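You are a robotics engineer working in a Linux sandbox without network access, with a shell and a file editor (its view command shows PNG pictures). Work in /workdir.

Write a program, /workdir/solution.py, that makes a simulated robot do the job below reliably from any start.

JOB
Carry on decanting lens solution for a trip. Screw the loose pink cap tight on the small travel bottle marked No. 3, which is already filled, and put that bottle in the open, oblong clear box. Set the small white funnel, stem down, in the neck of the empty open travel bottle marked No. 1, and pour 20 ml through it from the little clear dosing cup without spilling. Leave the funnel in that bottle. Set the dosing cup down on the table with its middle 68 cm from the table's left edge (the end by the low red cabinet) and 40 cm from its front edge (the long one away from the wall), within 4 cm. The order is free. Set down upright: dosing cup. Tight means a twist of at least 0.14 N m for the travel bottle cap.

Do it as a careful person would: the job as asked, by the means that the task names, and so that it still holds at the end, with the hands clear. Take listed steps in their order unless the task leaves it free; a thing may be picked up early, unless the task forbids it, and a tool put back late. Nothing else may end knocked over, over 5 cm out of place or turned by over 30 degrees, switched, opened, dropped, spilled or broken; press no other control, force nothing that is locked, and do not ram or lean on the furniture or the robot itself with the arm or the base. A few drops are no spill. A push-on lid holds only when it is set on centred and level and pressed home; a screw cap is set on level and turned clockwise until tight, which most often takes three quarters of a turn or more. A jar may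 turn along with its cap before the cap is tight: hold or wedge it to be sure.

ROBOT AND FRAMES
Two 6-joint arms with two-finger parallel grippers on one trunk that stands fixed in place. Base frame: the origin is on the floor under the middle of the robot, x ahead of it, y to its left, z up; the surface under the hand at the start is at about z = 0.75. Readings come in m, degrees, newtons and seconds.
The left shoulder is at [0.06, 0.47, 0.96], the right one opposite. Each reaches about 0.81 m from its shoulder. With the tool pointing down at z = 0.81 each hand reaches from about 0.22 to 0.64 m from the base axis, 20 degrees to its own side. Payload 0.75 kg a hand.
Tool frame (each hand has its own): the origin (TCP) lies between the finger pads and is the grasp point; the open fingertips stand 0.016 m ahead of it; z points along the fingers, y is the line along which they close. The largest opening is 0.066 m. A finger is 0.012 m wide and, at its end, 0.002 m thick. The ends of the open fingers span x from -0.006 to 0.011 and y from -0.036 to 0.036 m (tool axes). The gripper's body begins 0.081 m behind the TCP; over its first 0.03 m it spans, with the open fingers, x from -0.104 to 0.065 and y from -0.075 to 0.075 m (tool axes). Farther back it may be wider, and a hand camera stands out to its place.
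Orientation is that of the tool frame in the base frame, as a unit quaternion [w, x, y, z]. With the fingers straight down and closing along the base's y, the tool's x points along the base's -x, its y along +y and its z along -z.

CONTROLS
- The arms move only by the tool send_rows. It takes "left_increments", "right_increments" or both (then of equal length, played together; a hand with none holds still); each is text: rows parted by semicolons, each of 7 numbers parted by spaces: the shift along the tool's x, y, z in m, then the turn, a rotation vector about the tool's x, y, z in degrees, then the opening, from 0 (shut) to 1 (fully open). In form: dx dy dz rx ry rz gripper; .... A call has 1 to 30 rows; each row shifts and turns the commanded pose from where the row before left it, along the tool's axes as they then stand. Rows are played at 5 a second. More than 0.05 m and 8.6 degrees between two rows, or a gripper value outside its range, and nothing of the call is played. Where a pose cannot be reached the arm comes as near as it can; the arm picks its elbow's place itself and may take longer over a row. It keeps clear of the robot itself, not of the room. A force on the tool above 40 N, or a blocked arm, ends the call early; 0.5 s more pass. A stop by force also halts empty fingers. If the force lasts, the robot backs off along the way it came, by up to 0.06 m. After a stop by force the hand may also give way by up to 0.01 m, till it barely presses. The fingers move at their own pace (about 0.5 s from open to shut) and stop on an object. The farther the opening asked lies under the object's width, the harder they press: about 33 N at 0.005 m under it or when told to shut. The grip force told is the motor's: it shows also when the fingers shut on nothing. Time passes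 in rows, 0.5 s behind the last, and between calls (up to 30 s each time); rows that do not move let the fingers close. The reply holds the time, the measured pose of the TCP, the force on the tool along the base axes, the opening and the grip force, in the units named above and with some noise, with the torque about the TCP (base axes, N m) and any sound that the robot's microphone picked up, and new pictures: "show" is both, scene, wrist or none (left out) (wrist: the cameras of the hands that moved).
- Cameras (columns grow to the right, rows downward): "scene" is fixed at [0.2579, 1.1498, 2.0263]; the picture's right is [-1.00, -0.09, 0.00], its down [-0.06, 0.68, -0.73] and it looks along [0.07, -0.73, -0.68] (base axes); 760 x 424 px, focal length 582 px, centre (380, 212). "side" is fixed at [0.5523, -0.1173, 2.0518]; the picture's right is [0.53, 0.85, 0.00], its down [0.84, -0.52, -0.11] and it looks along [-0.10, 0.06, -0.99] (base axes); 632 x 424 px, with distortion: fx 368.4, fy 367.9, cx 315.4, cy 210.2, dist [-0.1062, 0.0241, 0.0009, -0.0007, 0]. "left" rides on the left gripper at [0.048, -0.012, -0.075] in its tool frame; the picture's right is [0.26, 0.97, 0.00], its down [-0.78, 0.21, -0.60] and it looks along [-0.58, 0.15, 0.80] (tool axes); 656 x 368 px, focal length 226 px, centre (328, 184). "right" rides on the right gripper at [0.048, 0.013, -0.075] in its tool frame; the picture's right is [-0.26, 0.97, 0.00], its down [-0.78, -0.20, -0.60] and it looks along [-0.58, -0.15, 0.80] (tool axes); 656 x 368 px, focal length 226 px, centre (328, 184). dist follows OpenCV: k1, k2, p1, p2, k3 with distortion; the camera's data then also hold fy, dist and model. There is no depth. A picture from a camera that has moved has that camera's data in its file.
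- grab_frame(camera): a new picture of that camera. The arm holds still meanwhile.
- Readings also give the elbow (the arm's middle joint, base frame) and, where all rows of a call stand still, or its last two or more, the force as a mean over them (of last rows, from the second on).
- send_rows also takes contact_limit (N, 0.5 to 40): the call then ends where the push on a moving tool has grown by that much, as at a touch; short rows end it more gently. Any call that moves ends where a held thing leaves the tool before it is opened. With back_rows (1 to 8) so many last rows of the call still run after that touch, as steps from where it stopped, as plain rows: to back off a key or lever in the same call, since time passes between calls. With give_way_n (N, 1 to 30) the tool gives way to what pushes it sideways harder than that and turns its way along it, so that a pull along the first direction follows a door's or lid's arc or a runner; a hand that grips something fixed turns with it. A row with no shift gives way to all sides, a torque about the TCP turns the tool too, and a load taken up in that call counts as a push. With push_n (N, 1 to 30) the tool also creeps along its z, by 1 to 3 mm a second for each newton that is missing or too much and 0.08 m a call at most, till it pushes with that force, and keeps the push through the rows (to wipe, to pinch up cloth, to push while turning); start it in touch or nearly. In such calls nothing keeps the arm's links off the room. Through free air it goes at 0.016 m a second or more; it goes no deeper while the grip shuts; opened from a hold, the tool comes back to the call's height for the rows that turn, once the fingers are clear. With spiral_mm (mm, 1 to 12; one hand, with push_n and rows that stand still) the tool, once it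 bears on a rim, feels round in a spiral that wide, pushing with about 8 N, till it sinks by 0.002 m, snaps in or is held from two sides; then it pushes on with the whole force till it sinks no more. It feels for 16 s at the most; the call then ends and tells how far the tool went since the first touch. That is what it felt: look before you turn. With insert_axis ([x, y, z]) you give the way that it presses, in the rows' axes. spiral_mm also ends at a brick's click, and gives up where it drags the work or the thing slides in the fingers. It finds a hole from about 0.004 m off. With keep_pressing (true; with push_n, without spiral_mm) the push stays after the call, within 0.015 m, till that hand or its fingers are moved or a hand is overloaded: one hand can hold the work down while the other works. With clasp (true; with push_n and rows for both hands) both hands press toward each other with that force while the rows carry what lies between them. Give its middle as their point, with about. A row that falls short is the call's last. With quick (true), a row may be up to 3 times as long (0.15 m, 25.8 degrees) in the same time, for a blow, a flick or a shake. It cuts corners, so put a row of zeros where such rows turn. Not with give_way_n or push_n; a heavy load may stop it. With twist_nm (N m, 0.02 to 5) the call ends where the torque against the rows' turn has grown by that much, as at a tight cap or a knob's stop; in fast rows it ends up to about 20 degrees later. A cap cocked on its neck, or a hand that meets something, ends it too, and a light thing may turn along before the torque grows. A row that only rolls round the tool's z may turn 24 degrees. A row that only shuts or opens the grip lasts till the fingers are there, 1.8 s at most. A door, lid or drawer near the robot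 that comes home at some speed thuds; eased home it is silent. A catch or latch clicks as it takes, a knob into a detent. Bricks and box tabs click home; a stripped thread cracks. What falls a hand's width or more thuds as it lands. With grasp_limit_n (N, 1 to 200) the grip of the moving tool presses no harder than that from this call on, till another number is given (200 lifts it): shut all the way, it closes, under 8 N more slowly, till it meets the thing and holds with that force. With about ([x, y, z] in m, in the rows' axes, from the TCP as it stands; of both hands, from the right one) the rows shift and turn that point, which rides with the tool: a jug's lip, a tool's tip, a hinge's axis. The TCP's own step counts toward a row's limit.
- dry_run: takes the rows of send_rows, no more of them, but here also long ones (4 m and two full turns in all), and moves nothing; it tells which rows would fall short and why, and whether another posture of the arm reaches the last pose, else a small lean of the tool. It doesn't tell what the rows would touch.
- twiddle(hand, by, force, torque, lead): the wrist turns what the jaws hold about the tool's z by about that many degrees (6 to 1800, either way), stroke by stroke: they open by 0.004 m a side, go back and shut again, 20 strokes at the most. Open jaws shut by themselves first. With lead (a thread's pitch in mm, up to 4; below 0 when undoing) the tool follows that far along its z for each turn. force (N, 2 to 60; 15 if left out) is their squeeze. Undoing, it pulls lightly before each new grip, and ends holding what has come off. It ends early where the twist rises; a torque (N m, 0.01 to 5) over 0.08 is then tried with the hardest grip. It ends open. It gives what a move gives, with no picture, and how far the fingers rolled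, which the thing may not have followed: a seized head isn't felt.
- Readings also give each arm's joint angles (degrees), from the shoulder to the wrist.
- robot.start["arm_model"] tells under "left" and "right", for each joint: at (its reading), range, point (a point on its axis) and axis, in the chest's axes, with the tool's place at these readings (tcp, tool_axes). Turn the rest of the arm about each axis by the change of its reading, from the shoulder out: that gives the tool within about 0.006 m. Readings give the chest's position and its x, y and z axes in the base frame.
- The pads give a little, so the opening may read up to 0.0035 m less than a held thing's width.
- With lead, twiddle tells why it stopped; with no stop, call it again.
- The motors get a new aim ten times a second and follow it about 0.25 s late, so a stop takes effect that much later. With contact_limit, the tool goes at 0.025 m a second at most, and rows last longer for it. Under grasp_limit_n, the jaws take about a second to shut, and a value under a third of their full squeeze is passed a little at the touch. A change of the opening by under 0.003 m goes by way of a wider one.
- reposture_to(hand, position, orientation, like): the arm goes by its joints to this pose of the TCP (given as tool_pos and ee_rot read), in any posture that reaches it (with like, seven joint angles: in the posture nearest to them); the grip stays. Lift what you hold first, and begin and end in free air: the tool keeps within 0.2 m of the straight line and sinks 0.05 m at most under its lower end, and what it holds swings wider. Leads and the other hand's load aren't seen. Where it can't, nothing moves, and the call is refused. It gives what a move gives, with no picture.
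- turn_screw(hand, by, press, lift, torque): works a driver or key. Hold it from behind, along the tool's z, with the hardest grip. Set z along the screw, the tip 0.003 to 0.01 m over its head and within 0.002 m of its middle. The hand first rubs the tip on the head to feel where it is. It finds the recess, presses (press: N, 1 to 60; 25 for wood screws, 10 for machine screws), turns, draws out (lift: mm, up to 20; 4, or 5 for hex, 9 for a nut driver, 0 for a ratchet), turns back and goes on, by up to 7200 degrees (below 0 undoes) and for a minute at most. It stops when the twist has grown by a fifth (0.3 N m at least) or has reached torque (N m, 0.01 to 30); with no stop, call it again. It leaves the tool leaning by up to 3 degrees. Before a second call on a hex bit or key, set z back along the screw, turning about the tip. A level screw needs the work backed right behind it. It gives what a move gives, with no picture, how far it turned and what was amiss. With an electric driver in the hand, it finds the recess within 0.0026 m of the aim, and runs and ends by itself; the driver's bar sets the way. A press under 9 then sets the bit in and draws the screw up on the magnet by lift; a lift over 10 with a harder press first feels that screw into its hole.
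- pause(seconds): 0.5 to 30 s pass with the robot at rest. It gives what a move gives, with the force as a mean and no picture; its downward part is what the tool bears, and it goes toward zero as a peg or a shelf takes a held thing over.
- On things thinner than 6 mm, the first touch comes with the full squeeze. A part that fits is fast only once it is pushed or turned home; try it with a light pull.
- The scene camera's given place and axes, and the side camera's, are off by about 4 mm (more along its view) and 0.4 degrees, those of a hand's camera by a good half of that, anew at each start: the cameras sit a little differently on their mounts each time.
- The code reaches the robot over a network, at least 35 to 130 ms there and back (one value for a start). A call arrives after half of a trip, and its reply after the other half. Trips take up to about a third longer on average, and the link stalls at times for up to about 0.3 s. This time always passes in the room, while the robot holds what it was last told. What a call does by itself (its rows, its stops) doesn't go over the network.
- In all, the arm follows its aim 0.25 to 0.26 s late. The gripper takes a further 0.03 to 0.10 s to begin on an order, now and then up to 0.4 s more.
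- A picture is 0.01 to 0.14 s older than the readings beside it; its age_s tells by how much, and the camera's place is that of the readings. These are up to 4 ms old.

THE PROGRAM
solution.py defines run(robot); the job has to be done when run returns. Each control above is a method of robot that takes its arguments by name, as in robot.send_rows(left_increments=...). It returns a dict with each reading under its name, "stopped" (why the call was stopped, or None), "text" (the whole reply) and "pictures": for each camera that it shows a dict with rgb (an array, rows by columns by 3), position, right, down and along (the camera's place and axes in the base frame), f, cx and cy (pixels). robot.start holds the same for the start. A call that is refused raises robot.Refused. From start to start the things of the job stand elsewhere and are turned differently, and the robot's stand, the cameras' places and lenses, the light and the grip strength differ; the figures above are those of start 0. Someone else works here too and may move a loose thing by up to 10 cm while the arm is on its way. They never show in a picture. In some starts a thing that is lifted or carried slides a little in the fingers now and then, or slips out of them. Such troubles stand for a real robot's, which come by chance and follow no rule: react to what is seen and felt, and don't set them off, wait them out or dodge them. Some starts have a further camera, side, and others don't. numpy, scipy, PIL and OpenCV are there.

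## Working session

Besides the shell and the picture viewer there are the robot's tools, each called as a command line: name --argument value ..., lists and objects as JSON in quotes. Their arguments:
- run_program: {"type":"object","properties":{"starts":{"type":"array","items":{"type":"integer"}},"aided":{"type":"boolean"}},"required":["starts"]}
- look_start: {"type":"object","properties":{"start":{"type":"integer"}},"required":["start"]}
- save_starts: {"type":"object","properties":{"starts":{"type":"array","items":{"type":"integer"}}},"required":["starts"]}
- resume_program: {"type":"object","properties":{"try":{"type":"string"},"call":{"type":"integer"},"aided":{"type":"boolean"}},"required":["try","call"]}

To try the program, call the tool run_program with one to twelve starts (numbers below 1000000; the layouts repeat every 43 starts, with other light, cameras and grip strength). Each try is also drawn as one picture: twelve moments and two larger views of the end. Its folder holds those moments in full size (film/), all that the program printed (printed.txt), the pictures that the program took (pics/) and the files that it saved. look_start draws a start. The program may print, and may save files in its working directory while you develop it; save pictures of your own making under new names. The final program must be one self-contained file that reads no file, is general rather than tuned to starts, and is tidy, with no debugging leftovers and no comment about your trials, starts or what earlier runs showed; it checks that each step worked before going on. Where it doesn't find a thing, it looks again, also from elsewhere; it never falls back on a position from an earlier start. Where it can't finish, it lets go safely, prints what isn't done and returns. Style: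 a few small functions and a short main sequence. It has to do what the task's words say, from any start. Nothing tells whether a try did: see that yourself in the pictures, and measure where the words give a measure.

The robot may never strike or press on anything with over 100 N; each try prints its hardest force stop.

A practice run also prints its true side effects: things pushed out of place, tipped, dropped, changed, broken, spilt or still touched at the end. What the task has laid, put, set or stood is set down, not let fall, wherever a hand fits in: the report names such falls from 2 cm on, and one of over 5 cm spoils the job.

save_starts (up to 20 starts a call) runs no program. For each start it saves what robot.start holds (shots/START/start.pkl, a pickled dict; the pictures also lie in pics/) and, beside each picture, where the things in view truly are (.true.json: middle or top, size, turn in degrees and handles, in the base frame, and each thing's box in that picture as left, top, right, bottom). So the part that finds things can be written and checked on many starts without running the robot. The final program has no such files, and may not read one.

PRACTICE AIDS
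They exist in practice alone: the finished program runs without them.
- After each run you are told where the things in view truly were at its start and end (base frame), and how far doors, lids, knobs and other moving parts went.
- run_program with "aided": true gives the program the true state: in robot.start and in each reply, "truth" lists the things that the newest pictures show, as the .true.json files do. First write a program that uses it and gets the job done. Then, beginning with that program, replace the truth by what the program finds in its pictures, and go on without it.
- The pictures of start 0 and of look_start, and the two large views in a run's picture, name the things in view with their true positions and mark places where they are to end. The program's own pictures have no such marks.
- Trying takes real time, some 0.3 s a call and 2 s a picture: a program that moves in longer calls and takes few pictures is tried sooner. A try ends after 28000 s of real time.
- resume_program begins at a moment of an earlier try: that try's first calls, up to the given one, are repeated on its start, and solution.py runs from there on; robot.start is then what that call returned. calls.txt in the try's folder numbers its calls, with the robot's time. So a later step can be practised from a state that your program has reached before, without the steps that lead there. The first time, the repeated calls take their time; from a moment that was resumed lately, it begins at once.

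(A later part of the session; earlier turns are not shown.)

```bash
cd /workdir && ls && wc -l src/*.py && cat src/a_head.py src/b_arm.py
```

```text
build.py
cal.py
cal2.py
crops.py
d2.py
dev.py
ed.py
exp
goes.pkl
lay.py
layouts.pkl
levels.pkl
levels2.pkl
lying.pkl
maps.pkl
moves.py
o.jpg
obs2.pkl
p10.py
p9.py
pics
plot.py
prof.py
px.sh
q1.py
q2.py
q3.py
q4.py
runs
sheet.py
shots
sight18.pkl
solution.py
src
src_bak7
src_bak8
src_bak9
src_v0
src_v1
start0
state.py
summ.py
summ.sh
t1.py
t10.py
t11.py
t12.py
t13.py
t14.py
t15.py
t16.py
t17.py
t18.py
t19.py
t2.py
t20.py
t21.py
t22.py
t23.py
t24.py
t25.py
t26.py
t27.py
t28.py
t29.py
t3.py
t30.py
t31.py
t32.py
t33.py
t34.py
t35.py
t36.py
t37.py
t38.py
t39.py
t4.py
t40.py
t41.py
t42.py
t43.py
t44.py
t45.py
t46.py
t47.py
t48.py
t49.py
t5.py
t50.py
t51.py
t52.py
t53.py
t54.py
t55.py
t56.py
t57.py
t58.py
t6.py
t63.py
t64.py
t65.py
t66.py
t67.py
t68.py
t69.py
t7.py
t70.py
t8.py
t9.py
tips.py
tp_new.txt
tplan.py
tr.sh
v
v.png
wood.py
   43 src/a_head.py
  309 src/b_arm.py
  269 src/c_vision.py
  161 src/d_world.py
  242 src/e_search.py
  213 src/f_handling.py
  234 src/g_job.py
 1471 total
"""Cap and pack the filled travel bottle, fill the empty one through the funnel, park the cup.

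The wood has almost no blue in it, so clear, white and pink things stand out in the blue
channel, and their outlines are fitted there. Every sighting also calibrates the joint
readings, so that the hands go where the cameras see things. Lengths are in m, angles in degrees.
"""
from collections import namedtuple
from contextlib import suppress
from copy import copy
from itertools import product

import cv2
import numpy as np
from scipy.ndimage import map_coordinates
from scipy.optimize import least_squares, minimize
from scipy.spatial.transform import Rotation

TABLE = 0.75
SAFE = 0.125  # the height over the table from which on nothing is in the way
STAND = (0.175, 0.084)  # the front of the robot's stand, and its height over the table
UP = np.array([0.0, 0.0, 1.0])
ORIGIN = np.zeros(3)

# Outlines of the round things as (radius, height), from the foot up.
CAP = np.array([(12.8, 0), (12.8, 21.4), (12.3, 22)]) / 1000
CUP = np.array([(15.5, 0), (20.4, 41)]) / 1000
CUP_TAPER = 2 * (CUP[1, 0] - CUP[0, 0]) / CUP[1, 1]
FUNNEL = np.array([(4.9, 0), (6, 24.8), (24.5, 51), (25.3, 56)]) / 1000
BOTTLE = np.array([(15.7, 0), (16.7, 2), (16.7, 52.4), (15.7, 55.2), (9.3, 61), (9.3, 79)]) / 1000
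CAPPED = np.vstack([BOTTLE[:4], [0.0128, 0.058], CAP[1:] + [0, 0.063]])
FUNNELLED = np.vstack([BOTTLE, FUNNEL[2:] + [0, 0.052]])
ML_PER_M = 875  # of liquid in a bottle
BOX_RIM, BOX_FLOOR = np.array([(81, 45, 61), (70, 35, 0)]) / 1000  # half length, half width, height


class Trouble(Exception):
    """A step did not work out."""


class NoRoom(Trouble):
    """No way was found to reach a thing or a place."""


# ---------------------------------------------------------------- geometry

def about_y(degrees):
    c, s = np.cos(np.radians(degrees)), np.sin(np.radians(degrees))
    return np.array([[c, 0, s], [0, 1, 0], [-s, 0, c]])


def about_z(degrees):
    c, s = np.cos(np.radians(degrees)), np.sin(np.radians(degrees))
    return np.array([[c, -s, 0], [s, c, 0], [0, 0, 1]])


def unit(v):
    return v / np.linalg.norm(v, axis=-1, keepdims=True)


def apart(a, b):
    """The level distance between two places."""
    return float(np.hypot(a[0] - b[0], a[1] - b[1]))


def angle(a, b):
    return float(np.degrees(np.arccos(np.clip(unit(a) @ unit(b), -1, 1))))


def on_table(xy, height=0.0):
    return np.array([xy[0], xy[1], TABLE + height])


def tilted(tilt, toward):
    """The direction that is tilted from the vertical toward another."""
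    return about_z(np.degrees(np.arctan2(toward[1], toward[0]))) @ about_y(tilt) @ UP


class Pose(namedtuple("Pose", "origin axes")):
    def place(self, local):
        return self.origin + np.asarray(local) @ self.axes.T

    def local(self, place):
        return (np.asarray(place) - self.origin) @ self.axes

    def then(self, other):
        return Pose(self.place(other.origin), self.axes @ other.axes)

    def to(self, other):
        """The other pose as seen from this one."""
        return Pose(self.local(other.origin), self.axes.T @ other.axes)


def standing(foot, axis):
    """The pose of a round thing."""
    across = unit(np.cross(axis, [0.3, 0.9, 0.1]))
    return Pose(foot, np.transpose([across, np.cross(axis, across), axis]))


def given_camera(picture):
    return Pose(np.array(picture["position"]), np.transpose([picture[k] for k in ("right", "down", "along")]))


# ---------------------------------------------------------------- arms

UPPER_ARM, FOREARM, HAND = np.array([0.06, 0.0, 0.3]), 0.3, 0.1997
JOINT_LOW = np.array([-170, -100, 32, -170, -100, -172])
JOINT_HIGH = np.array([170, 67, 164, 170, 120, 172])
ELBOW_BENT = 50  # with a straighter elbow, friction alone reads as a force that stops the arm
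JOINT_DOUBT = np.array([1.2, 1.5, 1.5, 3.5, 2.5, 3.0])  # how far the readings may be off
LEAD_RISING = np.array([0.07, -0.25, 0.05, 0, 0.1, 0])  # how far a joint's aim has to lead it
LEAD_FALLING = np.array([-0.07, -1.6, -0.7, 0, -0.3, 0])

Load = namedtuple("Load", "thing foot up")  # a held thing, with its foot and axis in tool axes


def leaning(tilt, roll=0.0):
    """The vertical in the axes of a tool that leans outward from straight down and is rolled."""
    return (about_y(180 - tilt) @ about_z(roll))[2]


class Arm:
    """One arm. Its joints are heading, shoulder, elbow, forearm roll, wrist and tool roll."""

    def __init__(self, robot, side, readings):
        self.robot, self.side, self.readings = robot, side, readings
        self.shoulder = np.array([0.06, 0.47 if side == "left" else -0.47, 0.96])
        self.perch = self.shoulder + [0.27, 0, 0.26]  # where the wrist is out of the way
        self.offsets = np.zeros(6)  # true joint angles less their readings
        self.camera = self.read_pose().to(given_camera(readings["pictures"][side]))  # in tool axes
        self.aim, self.synced = self.joints(), False
        self.up, self.roll, self.opening, self.load, self.gap = -UP, None, 1.0, None, None

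    def read(self, name):
        return self.readings[f"{self.side}_{name}"]

    def chain(self, q):
        fore = about_z(q[0]) @ about_y(q[1] + q[2])
        axes = fore @ about_z(q[3]) @ about_y(q[4]) @ about_z(q[5])
        elbow = self.shoulder + about_z(q[0]) @ about_y(q[1]) @ UPPER_ARM
        return Pose(elbow + FOREARM * fore[:, 2] + HAND * axes[:, 2], axes)

    def read_pose(self):
        axes = Rotation.from_quat(np.roll(self.read("ee_rot"), -1)).as_matrix()
        return Pose(np.array(self.read("tool_pos")), axes)

    def joints(self):
        """The joint readings, sharpened with the finer reading of the tool's place."""
        q = np.delete(self.read("joint angles"), 2) * ([-1, 1, 1, -1, 1, -1] if self.side == "left" else 1)
        at = self.chain(q).origin
        slopes = np.array([self.chain(q + step).origin - at for step in np.eye(6)]).T
        return q + np.linalg.lstsq(slopes, self.read("tool_pos") - at, rcond=None)[0]

    def pose(self):
        """Where the tool truly is."""
        return self.chain(self.joints() + self.offsets)

    def posture(self, place, up, point=ORIGIN, roll=None):
        """Joint readings that bring a point of the tool to a place with its direction `up` vertical.

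        With `roll` the last joint is set and the forearm levels the tool. Without it the forearm
        stays unrolled, which lets the wrist pass through straight. None if it is out of reach.
        """
        tilt = angle(up, -UP)
        if roll is None and tilt < 12:
            roll = self.aim[5]
        q = np.zeros(6)
        q[0] = np.degrees(np.arctan2(*(place - self.shoulder)[1::-1]))
        q[5] = np.degrees(np.arctan2(up[1], -up[0])) if roll is None else roll
        axes = about_z(q[0]) @ about_y(180 - tilt) @ about_z(q[5])
        wrist = place - axes @ (point + HAND * UP) - self.shoulder
        if np.linalg.norm(wrist) > 0.615:
            return None
        span = min(np.linalg.norm(wrist), 0.595)
        bend = np.degrees(np.arccos(span / 0.606))
        q[1:3] = angle(wrist, UP) - bend - 11, 2 * bend + 11
        q[4] = 180 - tilt - q[1] - q[2]
        free = [0, 1, 2, 4, 5] if roll is None else [0, 1, 2, 3, 4]

        def miss(q):
            tool = self.chain(q + self.offsets)
            return np.r_[tool.place(point) - place, 0.2 * (tool.axes @ up - UP)]

        for _ in range(12):
            error = miss(q)
            if np.linalg.norm(error) < 1e-5:
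                return q if np.all((JOINT_LOW < q) & (q < JOINT_HIGH)) else None
            slopes = np.array([miss(q + 0.01 * np.eye(6)[j]) - error for j in free]).T / 0.01
            q[free] -= np.clip(np.linalg.lstsq(slopes, error, rcond=None)[0], -15, 15)
        return None

    def call(self, control, **arguments):
        reply = getattr(self.robot, control)(**arguments)
        self.readings.update(reply)
        if reply["stopped"] or "short" in reply["text"] or {"push_n", "twist_nm"} & set(arguments):
            self.forget_aim()
        return reply

    def forget_aim(self):
        self.aim, self.synced = self.joints(), False
        self.roll = None if self.roll is None else self.aim[5]

    def rows(self, steps, **options):
        """Play steps given as shift and turn in tool axes."""
        text = "; ".join(" ".join(f"{v:.6f}" for v in (*step, self.opening)) for step in steps)
        return self.call("send_rows", **{f"{self.side}_increments": text}, **options)

    def sync(self):
        """Make the robot's own aim known again by naming it outright."""
        goal = self.aim * [1, 1, 1, abs(self.aim[3]) > 1.5, 1, 1]
        tool = self.chain(goal)
        like = np.insert(goal * ([-1, 1, 1, -1, 1, -1] if self.side == "left" else 1), 2, 0)
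        with suppress(self.robot.Refused):
            self.call("reposture_to", hand=self.side, position=tool.origin.tolist(), like=like.tolist(),
                      orientation=np.roll(Rotation.from_matrix(tool.axes).as_quat(), 1).tolist())
            self.aim, self.synced = goal, True

    def step(self, start, end):
        """The row that leads from one posture to another."""
        step = self.chain(start).to(self.chain(end))
        return np.r_[step.origin, Rotation.from_matrix(step.axes).as_rotvec(degrees=True)]

    def follow(self, aims, speed):
        """Lead the aim through joint positions, starting and ending softly."""
        aims = np.vstack([self.aim, *(np.linspace(p, q, 2 + int(np.abs(p - q).max() / 8))[1:]
                                      for p, q in zip([self.aim, *aims], aims))])
        lengths = [max(*np.linalg.norm(self.step(p, q).reshape(2, 3), axis=1) * [1, 0.0065], 0.006 * np.abs(p - q).max())
                   for p, q in zip(aims, aims[1:])]
        marks = np.r_[0, np.cumsum(np.add(lengths, 1e-6))]
        ends = np.linspace(0, marks[-1], 2 + int(marks[-1] / (3.8 * speed)))
        for start, end in zip(ends, ends[1:]):
            t = np.linspace(0, 1, 2 + int(1.5 * (end - start) / (0.2 * speed)))[1:]
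            steps = []
            for mark in start + (end - start) * t * t * (3 - 2 * t):
                q = np.array([np.interp(mark, marks, column) for column in aims.T])
                if abs(q[4]) < 2 and mark < marks[-1]:
                    q[4] = np.copysign(2, q[4])  # the robot's own solver sticks at a straight wrist
                steps.append(self.step(self.aim, q))
                self.aim = q
            reply = self.rows(steps + [np.zeros(6)])
            if reply["stopped"] or "short" in reply["text"]:
                raise Trouble(f"the {self.side} arm was held up: {reply['stopped'] or 'out of reach'}")

    def glide(self, postures, speed=0.15):
        """Go through postures, aiming as far ahead of each joint as its friction needs."""
        if not self.synced:
            self.sync()
        now = self.joints()
        lag, aims = self.aim - now, []
        for goal in postures:
            lag = np.where(goal > now + 0.05, np.maximum(lag, LEAD_RISING), lag)
            lag = np.where(goal < now - 0.05, np.minimum(lag, LEAD_FALLING), lag)
            aims.append(goal + lag * [1, 1, 1, 0, 1, 0])
            now = goal
        self.follow(aims, speed)

    def reach(self, place, up, point=ORIGIN, roll=None):
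        posture = self.posture(place, up, point, roll)
        if posture is None:
            raise Trouble(f"the {self.side} arm cannot reach {np.round(place, 2)}")
        return posture

    def go(self, place, up, point=ORIGIN, roll=None, speed=0.15, within=np.inf):
        """Bring a point of the tool to a place along a straight line, and correct what is left."""
        goal, start = self.reach(place, up, point, roll), self.pose().place(point)
        count = int(np.linalg.norm(place - start) / 0.03) + 1
        alike = angle(up, self.up) < 5 and (roll is None) == (self.roll is None)
        way = [self.posture(start + t * (place - start), unit(self.up + t * (up - self.up)), point,
                            None if roll is None else self.aim[5] + t * (roll - self.aim[5]))
               for t in np.arange(1, count) / count if alike]
        self.up, self.roll = up, roll
        self.glide([q for q in way if q is not None] + [goal], speed)
        for _ in range(4):
            if np.linalg.norm((self.pose().place(point) - place) * [1, 1, 0.6]) > within:
                self.glide([goal], speed)

    def move(self, place, point=ORIGIN, **manner):
        """Go to a place without turning the hand."""
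        self.go(place, self.up, point, self.roll, **manner)

    def carry(self, foot, **manner):
        """Bring the load's foot to a place, with the load upright."""
        self.go(foot, self.load.up, self.load.foot, self.roll, **manner)

    def load_foot(self):
        return self.pose().place(self.load.foot)

    def hang(self, up):
        """How far the fingers or their load hang below the TCP."""
        return max(0.02, -self.load.foot @ up if self.load else 0)

    def rise(self):
        shortfall = TABLE + SAFE + self.hang(self.up) - self.pose().origin[2]
        if shortfall > 0.008:
            self.move(self.pose().origin + shortfall * UP, speed=0.1)

    def travel(self, place, up, point=ORIGIN, roll=None):
        """Go to a place by way of the safe height."""
        self.rise()
        shortfall = TABLE + SAFE + self.hang(up) + point @ up - place[2]
        self.go(place + max(shortfall, 0) * UP, up, point, roll, speed=0.12 if self.load else 0.2)
        if shortfall > 0:
            self.move(place, point, speed=0.1)

    def turns_to(self, foot):
        """The turns of heading, shoulder and wrist that bring the load's foot to a place nearby."""
        q, joints = self.joints() + self.offsets, np.eye(6)[[0, 1, 4]]
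        slopes = np.array([self.chain(q + 0.1 * joint).place(self.load.foot) - self.load_foot() for joint in joints]) / 0.1
        return np.linalg.solve(slopes.T, foot - self.load_foot()) @ joints

    def nudge(self, turns):
        self.follow([self.aim + turns], 0.03)

    def home_in(self, foot):
        """Sink the load's foot right through a place and a little beyond it.

        The elbow moves in jerks, so it rests. Heading and wrist take aim, and the shoulder does the rest.
        """
        self.carry(foot + 0.02 * UP, speed=0.04, within=0.004)
        for _ in range(40):
            turns = self.turns_to(foot)
            off = np.abs(turns) > [0.025, 1.0, 1, 1, 0.07, 1]
            if not off.any():
                break
            steps = 0.6 * turns + np.sign(turns) * [0.015, 0, 0, 0, 0.04, 0]
            steps[1] = np.clip(turns[1] - 0.8, 0, 0.3)
            self.nudge(steps * off)
        turns = self.joints() - self.aim  # or the other joints would creep on toward their aims
        turns[1:3] = max(turns[1] - 0.4, 0) + self.turns_to(foot - 0.0055 * UP)[1], 0
        self.nudge(turns)

    def park(self):
        if not self.synced or apart(self.pose().place(-HAND * UP), self.perch) > 0.02:
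            self.rise()
            self.sync()
            self.travel(self.perch, self.load.up if self.load else -UP, -HAND * UP, self.roll if self.load else 0)

    def view(self):
        picture = self.rows([np.zeros(6)], show="wrist")["pictures"][self.side]
        return View(picture, self.pose().then(self.camera))

    def grip(self, width, force=None):
        """Open the fingers to a width, or shut them with a force."""
        self.opening = min(width / 0.066, 1.0)
        self.rows([np.zeros(6)] * (8 if force else 3), **({"grasp_limit_n": force} if force else {}))
        self.gap = self.read("finger_gap")

    def balls(self, gap):
        """The hand as balls in tool axes: x, y, z and radius."""
        finger = np.linspace([0.003, gap / 2 + 0.001, 0.009, 0.008], [0, gap / 2 + 0.012, -0.065, 0.024], 6)
        rail = [[x, y, -0.1, 0.024] for x in (-0.015, 0.015) for y in np.linspace(-0.055, 0.055, 5)]
        return np.vstack([finger, finger * [1, -1, 1, 1], rail, [*self.camera.origin, 0.015],
                          [-0.08, 0, -0.11, 0.035], [0, 0, -0.15, 0.04], [0, 0, -0.2, 0.04]])
```

```bash
cd /workdir && cat src/d_world.py src/e_search.py
```

```text
# ---------------------------------------------------------------- what is where

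SURE_FIT, FAIR_FIT = 0.5, 0.33  # scores that tell a thing from others, and that tell it is still there
FAINT_FIT = 0.24  # the same for a bottle that is seen from right above, past a load
GRID = np.stack(np.meshgrid(np.arange(0.19, 0.78, 0.003), np.arange(-0.56, 0.45, 0.003), TABLE, indexing="ij"), -1)[:, :, 0]

Sighting = namedtuple("Sighting", "arm joints mark seen")


class Mark:
    """A spot on the table where a thing has stood still."""

    def __init__(self, xy):
        self.guess = self.xy = np.array(xy[:2])
        self.filled = []  # whether it looked so, in each sighting


class Thing:
    """A round thing, gripped at the height `waist` with a force. Its foot is None unless it is known to rest there."""

    def __init__(self, name, shape, waist, force, fallen=0):
        self.name, self.shape, self.waist, self.force = name, shape, waist, force
        self.height, self.width = shape[-1, 1], 2 * shape[:, 0].max()
        self.opening = min(self.width + 0.024, 0.066)
        self.fallen, self.tilt, self.axis = fallen, 0, UP  # its tilt when it has toppled, and at present
        self.foot = self.mark = None

    def rest(self, xy, axis=UP):
        """Where its foot is when it rests on the table with some axis."""
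        return on_table(xy, max(self.shape @ [apart(axis, ORIGIN), -axis[2]]))

    def stand(self, xy, tilt=0, toward=UP):
        self.tilt, self.axis = tilt, tilted(tilt, toward)
        self.foot = self.rest(xy, self.axis)
        self.mark = Mark(self.at(self.height / 2))

    def at(self, height):
        return self.foot + height * self.axis

    def posts(self):
        """The room that it takes, as upright cylinders: x, y, radius and height."""
        heights = np.linspace(0, self.height, 3 if self.tilt else 1)
        return [(*self.at(height)[:2], self.width / 2, self.width if self.tilt else self.height) for height in heights]


class World:
    """The arms, the things, and all sightings, from which the errors of the joint readings are reckoned."""

    def __init__(self, robot):
        self.robot = robot
        readings = dict(robot.start)
        self.left, self.right = self.arms = [Arm(robot, side, readings) for side in ("left", "right")]
        self.cap, self.full, self.empty, self.funnel, self.cup = self.things = [
            Thing("the pink cap", CAP, 0.021, 200), Thing("bottle No. 3", BOTTLE, 0.046, 15),
            Thing("bottle No. 1", BOTTLE, 0.046, 15, fallen=90), Thing("the funnel", FUNNEL, 0.053, 37, fallen=69),
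            Thing("the dosing cup", CUP, 0.025, 11)]
        self.capped = Thing("the capped bottle", CAPPED, 0.078, 200, fallen=90)
        self.funnelled = Thing("the bottle with the funnel", FUNNELLED, 0.046, 15)
        self.box = self.bare = self.corner = None
        self.sightings, self.least_bend = [], ELBOW_BENT
        self.tip = 0  # how far the cup has been tipped out

    def join(self, part, bottle, whole):
        """From now on, a bottle and the part on it are one thing."""
        self.things = [whole] + [thing for thing in self.things if thing not in (part, bottle)]
        whole.foot, whole.mark = bottle.foot, bottle.mark

    def missing(self):
        held = [arm.load.thing for arm in self.arms if arm.load]
        return [thing for thing in self.things if thing.foot is None and thing not in held]

    def need(self, *things):
        names = [thing.name for thing in self.missing() if thing in things]
        if names:
            raise Trouble(f"cannot find {' and '.join(names)}")

    def use(self, arm):
        """Give an arm the room over the table."""
        (self.right if arm is self.left else self.left).park()
        return arm

    def nearest_arms(self, place):
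        return sorted(self.arms, key=lambda arm: apart(arm.shoulder, place))

    def posts(self, *but):
        """The room that is taken by all but some things."""
        posts = [post for thing in self.things if thing.foot is not None and thing not in but for post in thing.posts()]
        if self.box is not None and "box" not in but:
            posts += [(*self.box[:2] + t * about_z(self.box[2])[:2, 0], 0.052, BOX_RIM[2]) for t in (-0.04, 0, 0.04)]
        return np.reshape(posts, (-1, 4))

    def gap(self, places, *but):
        """The level distance from places to whatever stands nearest."""
        posts = self.posts(*but)
        return (np.linalg.norm(places[..., None, :2] - posts[:, :2], axis=-1) - posts[:, 2]).min(-1, initial=1)

    def room(self, arm, posture, opening, *but):
        """How far the hand keeps from the things and the robot's stand in a posture."""
        if posture is None or posture[2] < self.least_bend:
            return -1
        balls, posts = arm.balls(opening), self.posts(*but)
        true, read = (arm.chain(q).place(balls[:, :3]) - TABLE * UP for q in (posture + arm.offsets, posture))
        read -= 0.01  # the robot keeps this much farther from its stand, going by its readings
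        beside = np.c_[np.linalg.norm(true[:, None, :2] - posts[:, :2], axis=2) - posts[:, 2],
                       np.minimum(true, read)[:, 0] - STAND[0]]
        above = np.c_[true[:, 2:] - posts[:, 3], np.minimum(true, read)[:, 2] - STAND[1]]
        return (np.hypot(beside.clip(0), above.clip(0)) - balls[:, 3:]).min()

    def calibrate(self):
        marks = list({sighting.mark: None for sighting in self.sightings})

        def errors(x):
            offsets, spots = dict(zip(self.arms, x[:12].reshape(2, 6))), dict(zip(marks, x[12:].reshape(-1, 2)))
            found = [x[:12] / np.tile(JOINT_DOUBT, 2), *((spots[mark] - mark.guess) / 0.03 for mark in marks)]
            for arm, joints, mark, (middle, height) in self.sightings:
                camera = arm.chain(joints + offsets[arm]).then(arm.camera)
                miss, far = camera.local(on_table(spots[mark], height)) - middle, np.linalg.norm(middle)
                deep = unit(middle) * (miss @ unit(middle))
                miss = (miss - deep) / (0.0007 + 0.003 * far) + deep / (0.001 + 0.05 * far ** 2)
                found.append(miss / (1 + miss @ miss / 9) ** 0.35)
            return np.concatenate(found)

        x = np.concatenate([self.left.offsets, self.right.offsets, *(mark.xy for mark in marks)])
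        x = least_squares(errors, x, x_scale="jac", max_nfev=8).x
        self.left.offsets, self.right.offsets = x[:12].reshape(2, 6)
        for mark, xy in zip(marks, x[12:].reshape(-1, 2)):
            mark.xy = xy

    def sight(self, arm, view, thing, fit):
        """Take in a fit of a resting thing; its top in this latest sighting says where it is."""
        thing.axis = tilted(thing.tilt, fit.axis)
        along = np.array([thing.shape[:, 1].mean(), thing.height])
        middle, top = view.camera.local(fit.foot + np.outer(along, fit.axis))
        middle_z, top_z = thing.rest(fit.foot, thing.axis)[2] + along * thing.axis[2]
        self.sightings.append(Sighting(arm, arm.joints(), thing.mark, (middle, middle_z - TABLE)))
        thing.mark.filled.append(is_filled(view, fit))
        self.calibrate()
        camera = arm.pose().then(arm.camera)
        ray = camera.axes @ top
        by_size, by_height = (0.0007 + 0.035 * ray @ ray) / fit.score, 0.0015 / unit(ray)[2]  # doubts about its distance
        ray *= 1 + ((top_z - camera.origin[2]) / ray[2] - 1) / (1 + (by_height / by_size) ** 2)
        thing.foot = camera.origin + ray - thing.height * thing.axis

    def suits(self, view, thing, fit):
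        """Whether a fit stands on a free part of the table and has the thing's colour."""
        foot = view.at_height(view.project(fit.foot), TABLE)
        pink = (top_colour if thing is self.cap else foot_colour)(view, view.pink, thing.shape, fit) > 0.5
        return abs(fit.foot[2] - TABLE) < 0.035 and pink == (thing is self.cap) and self.gap(foot, thing, "box") > 0.005

    def sees(self, arm, thing, view, span=0.006, least=FAIR_FIT):
        """Whether a hand's view has a thing about where it was. If so, its place is renewed."""
        fits = (locate(view, thing.shape, thing.foot, thing.axis, width, 2 + thing.tilt / 10) for width in {0.006, span} if view)
        fit = max((fit for fit in fits if fit.score > least and self.suits(view, thing, fit)),
                  key=lambda fit: fit.score, default=None)
        if fit:
            self.sight(arm, view, thing, fit)
        return bool(fit)

    def confirm(self, arm, thing, view, least=FAIR_FIT):
        if not self.sees(arm, thing, view, least=least):
            raise Trouble(f"{thing.name} is not where it should be")
# ---------------------------------------------------------------- searching

def seen_load(view, tool, load):
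    """The load as the hand's camera sees it: it may have slid, or swung about the finger pads."""
    thing, foot, up = load
    view = view.pinkness() if thing.shape is CAP else view
    fit = snap(view, thing.shape, tool.place(foot), tool.axes @ up, 4)
    slipped = max((locate(view, thing.shape, tool.place(about_y(swing) @ foot), tool.axes @ about_y(swing) @ up, 0.008, 6)
                   for swing in (0, -12, 12, -24, 24)), key=lambda fit: fit.score)
    trust = np.clip((fit.score - FAIR_FIT) / 0.3, 0, 1)
    if slipped.score > max(fit.score + 0.15, FAIR_FIT):
        fit, trust = slipped, 1
    return Load(thing, foot + trust * (tool.local(fit.foot) - foot), unit(up + trust * (fit.axis @ tool.axes - up)))


def feel_load(arm):
    """Make sure that the hand still has its load. The fingers' gap also tells how far the tapered cup has slid."""
    thing, foot, up = arm.load
    gap, before = arm.read("finger_gap"), arm.gap
    if gap < 0.5 * thing.width - 0.004:
        arm.load = None
        raise Trouble(f"{thing.name} is not in the hand")
    if thing.shape is CUP:
        arm.load, arm.gap = Load(thing, foot + up * (before - gap) / CUP_TAPER, up), gap


def check_load(arm):
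    """See how the load sits in the hand. Returns the view past it."""
    view, tool = arm.view(), arm.pose()
    feel_load(arm)
    if angle(arm.up, -UP) < 48:  # a flatter hand has no wood behind its load
        arm.load = seen_load(view, tool, arm.load)
    view.hide(arm.load.thing.shape, tool.place(arm.load.foot), tool.axes @ arm.load.up)
    return view


def look_at(world, arm, place, tilt=35, roll=0, far=0.0):
    """A hand's view of a place, past its upright load if it has one. None if the arm cannot get there."""
    bearings = [(leaning(lean, roll), None if lean else roll) for lean in range(tilt, 56 if tilt else 1, 10)]
    for up, roll in [(arm.load.up, arm.roll)] if arm.load else bearings:
        distance = max(far, (TABLE + SAFE + arm.hang(up) - place[2]) / -up[2])
        point = np.array([0, 0.35 * distance + 0.025 if arm.load else 0, distance])
        if world.room(arm, arm.posture(place, up, point, roll), 0.066) > 0:
            world.use(arm).travel(place, up, point, roll)
            return check_load(arm) if arm.load else arm.view()
    return None


def fixed_views(world):
    for arm in world.arms:
        arm.park()
    return [View(world.robot.grab_frame(camera=camera)["pictures"][camera])
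            for camera in ("scene", "side") if camera in world.robot.start["pictures"]]


def survey(world, turn):
    """Views of the whole work place from the fixed cameras and, in each turn differently, from the hands."""
    views = fixed_views(world)
    for arm, side in zip(world.arms, (1, -1)):
        own = [look_at(world, arm, on_table((x - 0.03 * turn, side * (y - 0.05 * turn))), 25 - 5 * turn, far=0.3)
               for x, y in ((0.45, 0.3), (0.33, 0.1), (0.55, 0.07))]
        if all(own) and not world.sightings:
            seat_camera(arm, [view.picture for view in own])
        views += filter(None, own)
    return views


def likeness(views, shape):
    """A map of how well a standing shape suits all views, each of which may be off by a little."""
    votes, weights = np.zeros((2, *GRID.shape[:2]))
    for view in views:
        inside = sample(view.free, view.project(GRID + shape[:, 1].mean() * UP)) > 0.5
        scores, seen = np.zeros((2, *inside.shape))
        scores[inside], seen[inside] = score_spots(view, shape, GRID[inside])
        votes += cv2.dilate(scores, cv2.getStructuringElement(cv2.MORPH_ELLIPSE, (13, 13))) * seen ** 2
        weights += seen ** 3
    return cv2.GaussianBlur(votes / (weights + 0.7), (0, 0), 2)


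def greyness(views, height):
    """A map of how grey the table looks at a height: -1 for bare wood."""
    pixels = [view.project(GRID + height * UP) for view in views]
    return (sum(sample(view.grey, p) for view, p in zip(views, pixels))
            / (sum(sample(view.free, p) for view, p in zip(views, pixels)) + 0.3))


def peak(scores, radius):
    """The best place on a map, which is then struck off it."""
    place = GRID.reshape(-1, 3)[scores.argmax()]
    scores[np.linalg.norm(GRID - place, axis=2) < radius] = -np.inf
    return place


def sees_box(world, arm, place):
    """Whether a free hand finds the box near a place. If so, its place is renewed."""
    view = None if arm.load else look_at(world, arm, on_table(place), 25, far=0.3)
    box, score = fit_box(view, place) if view else (None, 0)
    if score > 0.55:
        world.box = box
    return score > 0.55


def check_box(world):
    """Look at the box anew. It counts as lost only if both hands were free to look."""
    if world.box is not None and not any(sees_box(world, arm, world.box) for arm in world.nearest_arms(world.box)):
        world.box = world.box if world.left.load or world.right.load else None
    if world.box is None:
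        raise Trouble("cannot find the box")


def grey_patches(views, height, size):
    """A map of how much greyer it is within a patch than around it."""
    grey = greyness(views, height)
    return cv2.GaussianBlur(grey, (0, 0), size / 0.012) - 0.5 * cv2.GaussianBlur(grey, (0, 0), size / 0.0048)


def find_box(world, views):
    scores = grey_patches(views, 0.03, 0.144)
    for _ in range(4):
        place = peak(scores, 0.1)
        if any(sees_box(world, arm, place) for arm in world.nearest_arms(place)):
            return


def recognise(world, arm, place, wanted, tilt=0):
    """Look at a place from close by, and take note if one of the wanted things rests there with some tilt."""
    view = look_at(world, arm, place + 0.025 * UP)
    twins = {world.full, world.empty} if {world.full, world.empty} <= set(wanted) else ()
    axes = [about_z(heading) @ about_y(tilt) @ UP for heading in range(0, 360 if tilt else 1, 20)]
    for span in (0.015, 0.035) if view else ():
        fits = [(locate(view, thing.shape, thing.rest(place - 0.6 * thing.height * axis, axis), axis, span, 3 + tilt / 6), thing)
                for thing in wanted for axis in axes]
        for fit, thing in sorted(fits, key=lambda pair: -pair[0].score):
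            mistaken = (thing in twins and is_filled(view, fit) != (thing is world.full)
                        or thing is world.cup and top_colour(view, view.shade, CUP, fit) > 125  # a jar with a white lid
                        or tilt and abs(angle(fit.axis, UP) - tilt) > 8)
            if fit.score > SURE_FIT and world.suits(view, thing, fit) and not mistaken:
                thing.stand(fit.foot, tilt, fit.axis)
                world.sight(arm, view, thing, fit)
                return True
    return False


def find_standing(world, views):
    maps = {thing: likeness(views, thing.shape) for thing in world.missing()}
    for _ in range(len(maps) + 3):
        wanted = world.missing()
        if wanted:
            scores = np.where(world.gap(GRID) > 0.015, np.max([maps[thing] for thing in wanted], axis=0), -1)
            place = peak(scores, 0.025)
            for scores_of_one in maps.values():
                scores_of_one[np.isinf(scores)] = -1
            any(recognise(world, arm, place, wanted) for arm in world.nearest_arms(place))


def find_fallen(world, views, thing):
    scores = np.where(world.gap(GRID) > 0.01, grey_patches(views, 0.02, 0.05), -9)
    if thing.mark:
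        scores -= np.linalg.norm(GRID[..., :2] - thing.mark.xy, axis=2)
    for _ in range(3):
        place = peak(scores, 0.04)
        if any(recognise(world, arm, place, [thing], thing.fallen) for arm in world.nearest_arms(place)):
            return


def find_missing(world):
    """Search, with other views in each turn, till the box and all things are recognised."""
    for turn in range(3):
        if not world.missing() and world.box is not None:
            return
        if turn:
            with suppress(Trouble):
                empty_hands(world)
        views = survey(world, turn)
        world.bare = greyness(views, 0) < -0.3
        if world.box is None:
            find_box(world, views)
        find_standing(world, views)
        for thing in world.missing():
            if thing.fallen:
                find_fallen(world, views, thing)


def regroup(world):
    """After a mishap: get the hands clear, see what is still in its place and search for the rest."""
    for arm in world.arms:
        arm.rise()
        if arm.load:
            with suppress(Trouble):
                feel_load(arm)
        if not arm.load:
            arm.grip(0.066)
    for thing in world.things:
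        if thing.foot is not None and not any(
                world.sees(arm, thing, look_at(world, arm, thing.at(0.025)), least=FAINT_FIT if arm.load else FAIR_FIT)
                for arm in world.nearest_arms(thing.foot)):
            thing.foot = None
    with suppress(Trouble):
        check_box(world)
    find_missing(world)


def measure_edge(world, arm, middle, outward):
    """Where the table ends in a direction, seen by a hand or else by a fixed camera."""
    lines = (on_table(middle) + np.multiply.outer(np.arange(-0.12, 0.12, 0.01), np.cross(outward, UP))[:, None]
             + np.multiply.outer(np.arange(-0.2, 0.2, 0.004), outward))
    for tilt, far in ((15, 0.3), (25, 0.38), (None, None)):
        for view in filter(None, [look_at(world, arm, on_table(middle), tilt, far=far)] if tilt else fixed_views(world)):
            end = wood_end(view, lines)
            if end is not None:
                return end
    raise Trouble("cannot find the table's edges")


def sort_out(world):
    """Undo what first looks can get wrong: the bottles mixed up, or two things in one place."""
    full, empty = world.full, world.empty
    if np.mean(full.mark.filled) < np.mean(empty.mark.filled):
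        (full.foot, full.mark), (empty.foot, empty.mark) = (empty.foot, empty.mark), (full.foot, full.mark)
    for thing in [thing for thing in world.things if world.gap(thing.foot, thing, "box") < 0.005]:
        thing.foot = None
    world.need(*world.things)


def take_stock(world):
    """Find everything, show each arm the things from several sides, and measure the table."""
    find_missing(world)
    world.need(*world.things)
    for arm in world.arms:
        near = sorted(world.things, key=lambda thing: apart(thing.foot, arm.shoulder))
        for middle, tilt, roll in [(near[0], 0, -90), (near[0], 0, 90), *((thing, 25, 0) for thing in near[1:4])]:
            view = look_at(world, arm, middle.at(0.025), tilt, roll)
            for thing in world.things:
                if view and apart(thing.foot, middle.foot) < 0.22 and sample(view.free, view.project([thing.foot]))[0]:
                    world.sees(arm, thing, view, span=0.025)
    for thing in world.things:
        thing.foot = thing.rest(thing.mark.xy - thing.shape[:, 1].mean() * thing.axis[:2], thing.axis)
    sort_out(world)
    check_box(world)
    front = measure_edge(world, world.right, (0.18, -0.8), np.array([-1, 0, 0]))
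    left = measure_edge(world, world.left, (0.5, 0.45), np.array([0, 1, 0]))
    world.corner = np.array([front[0], left[1]])
```

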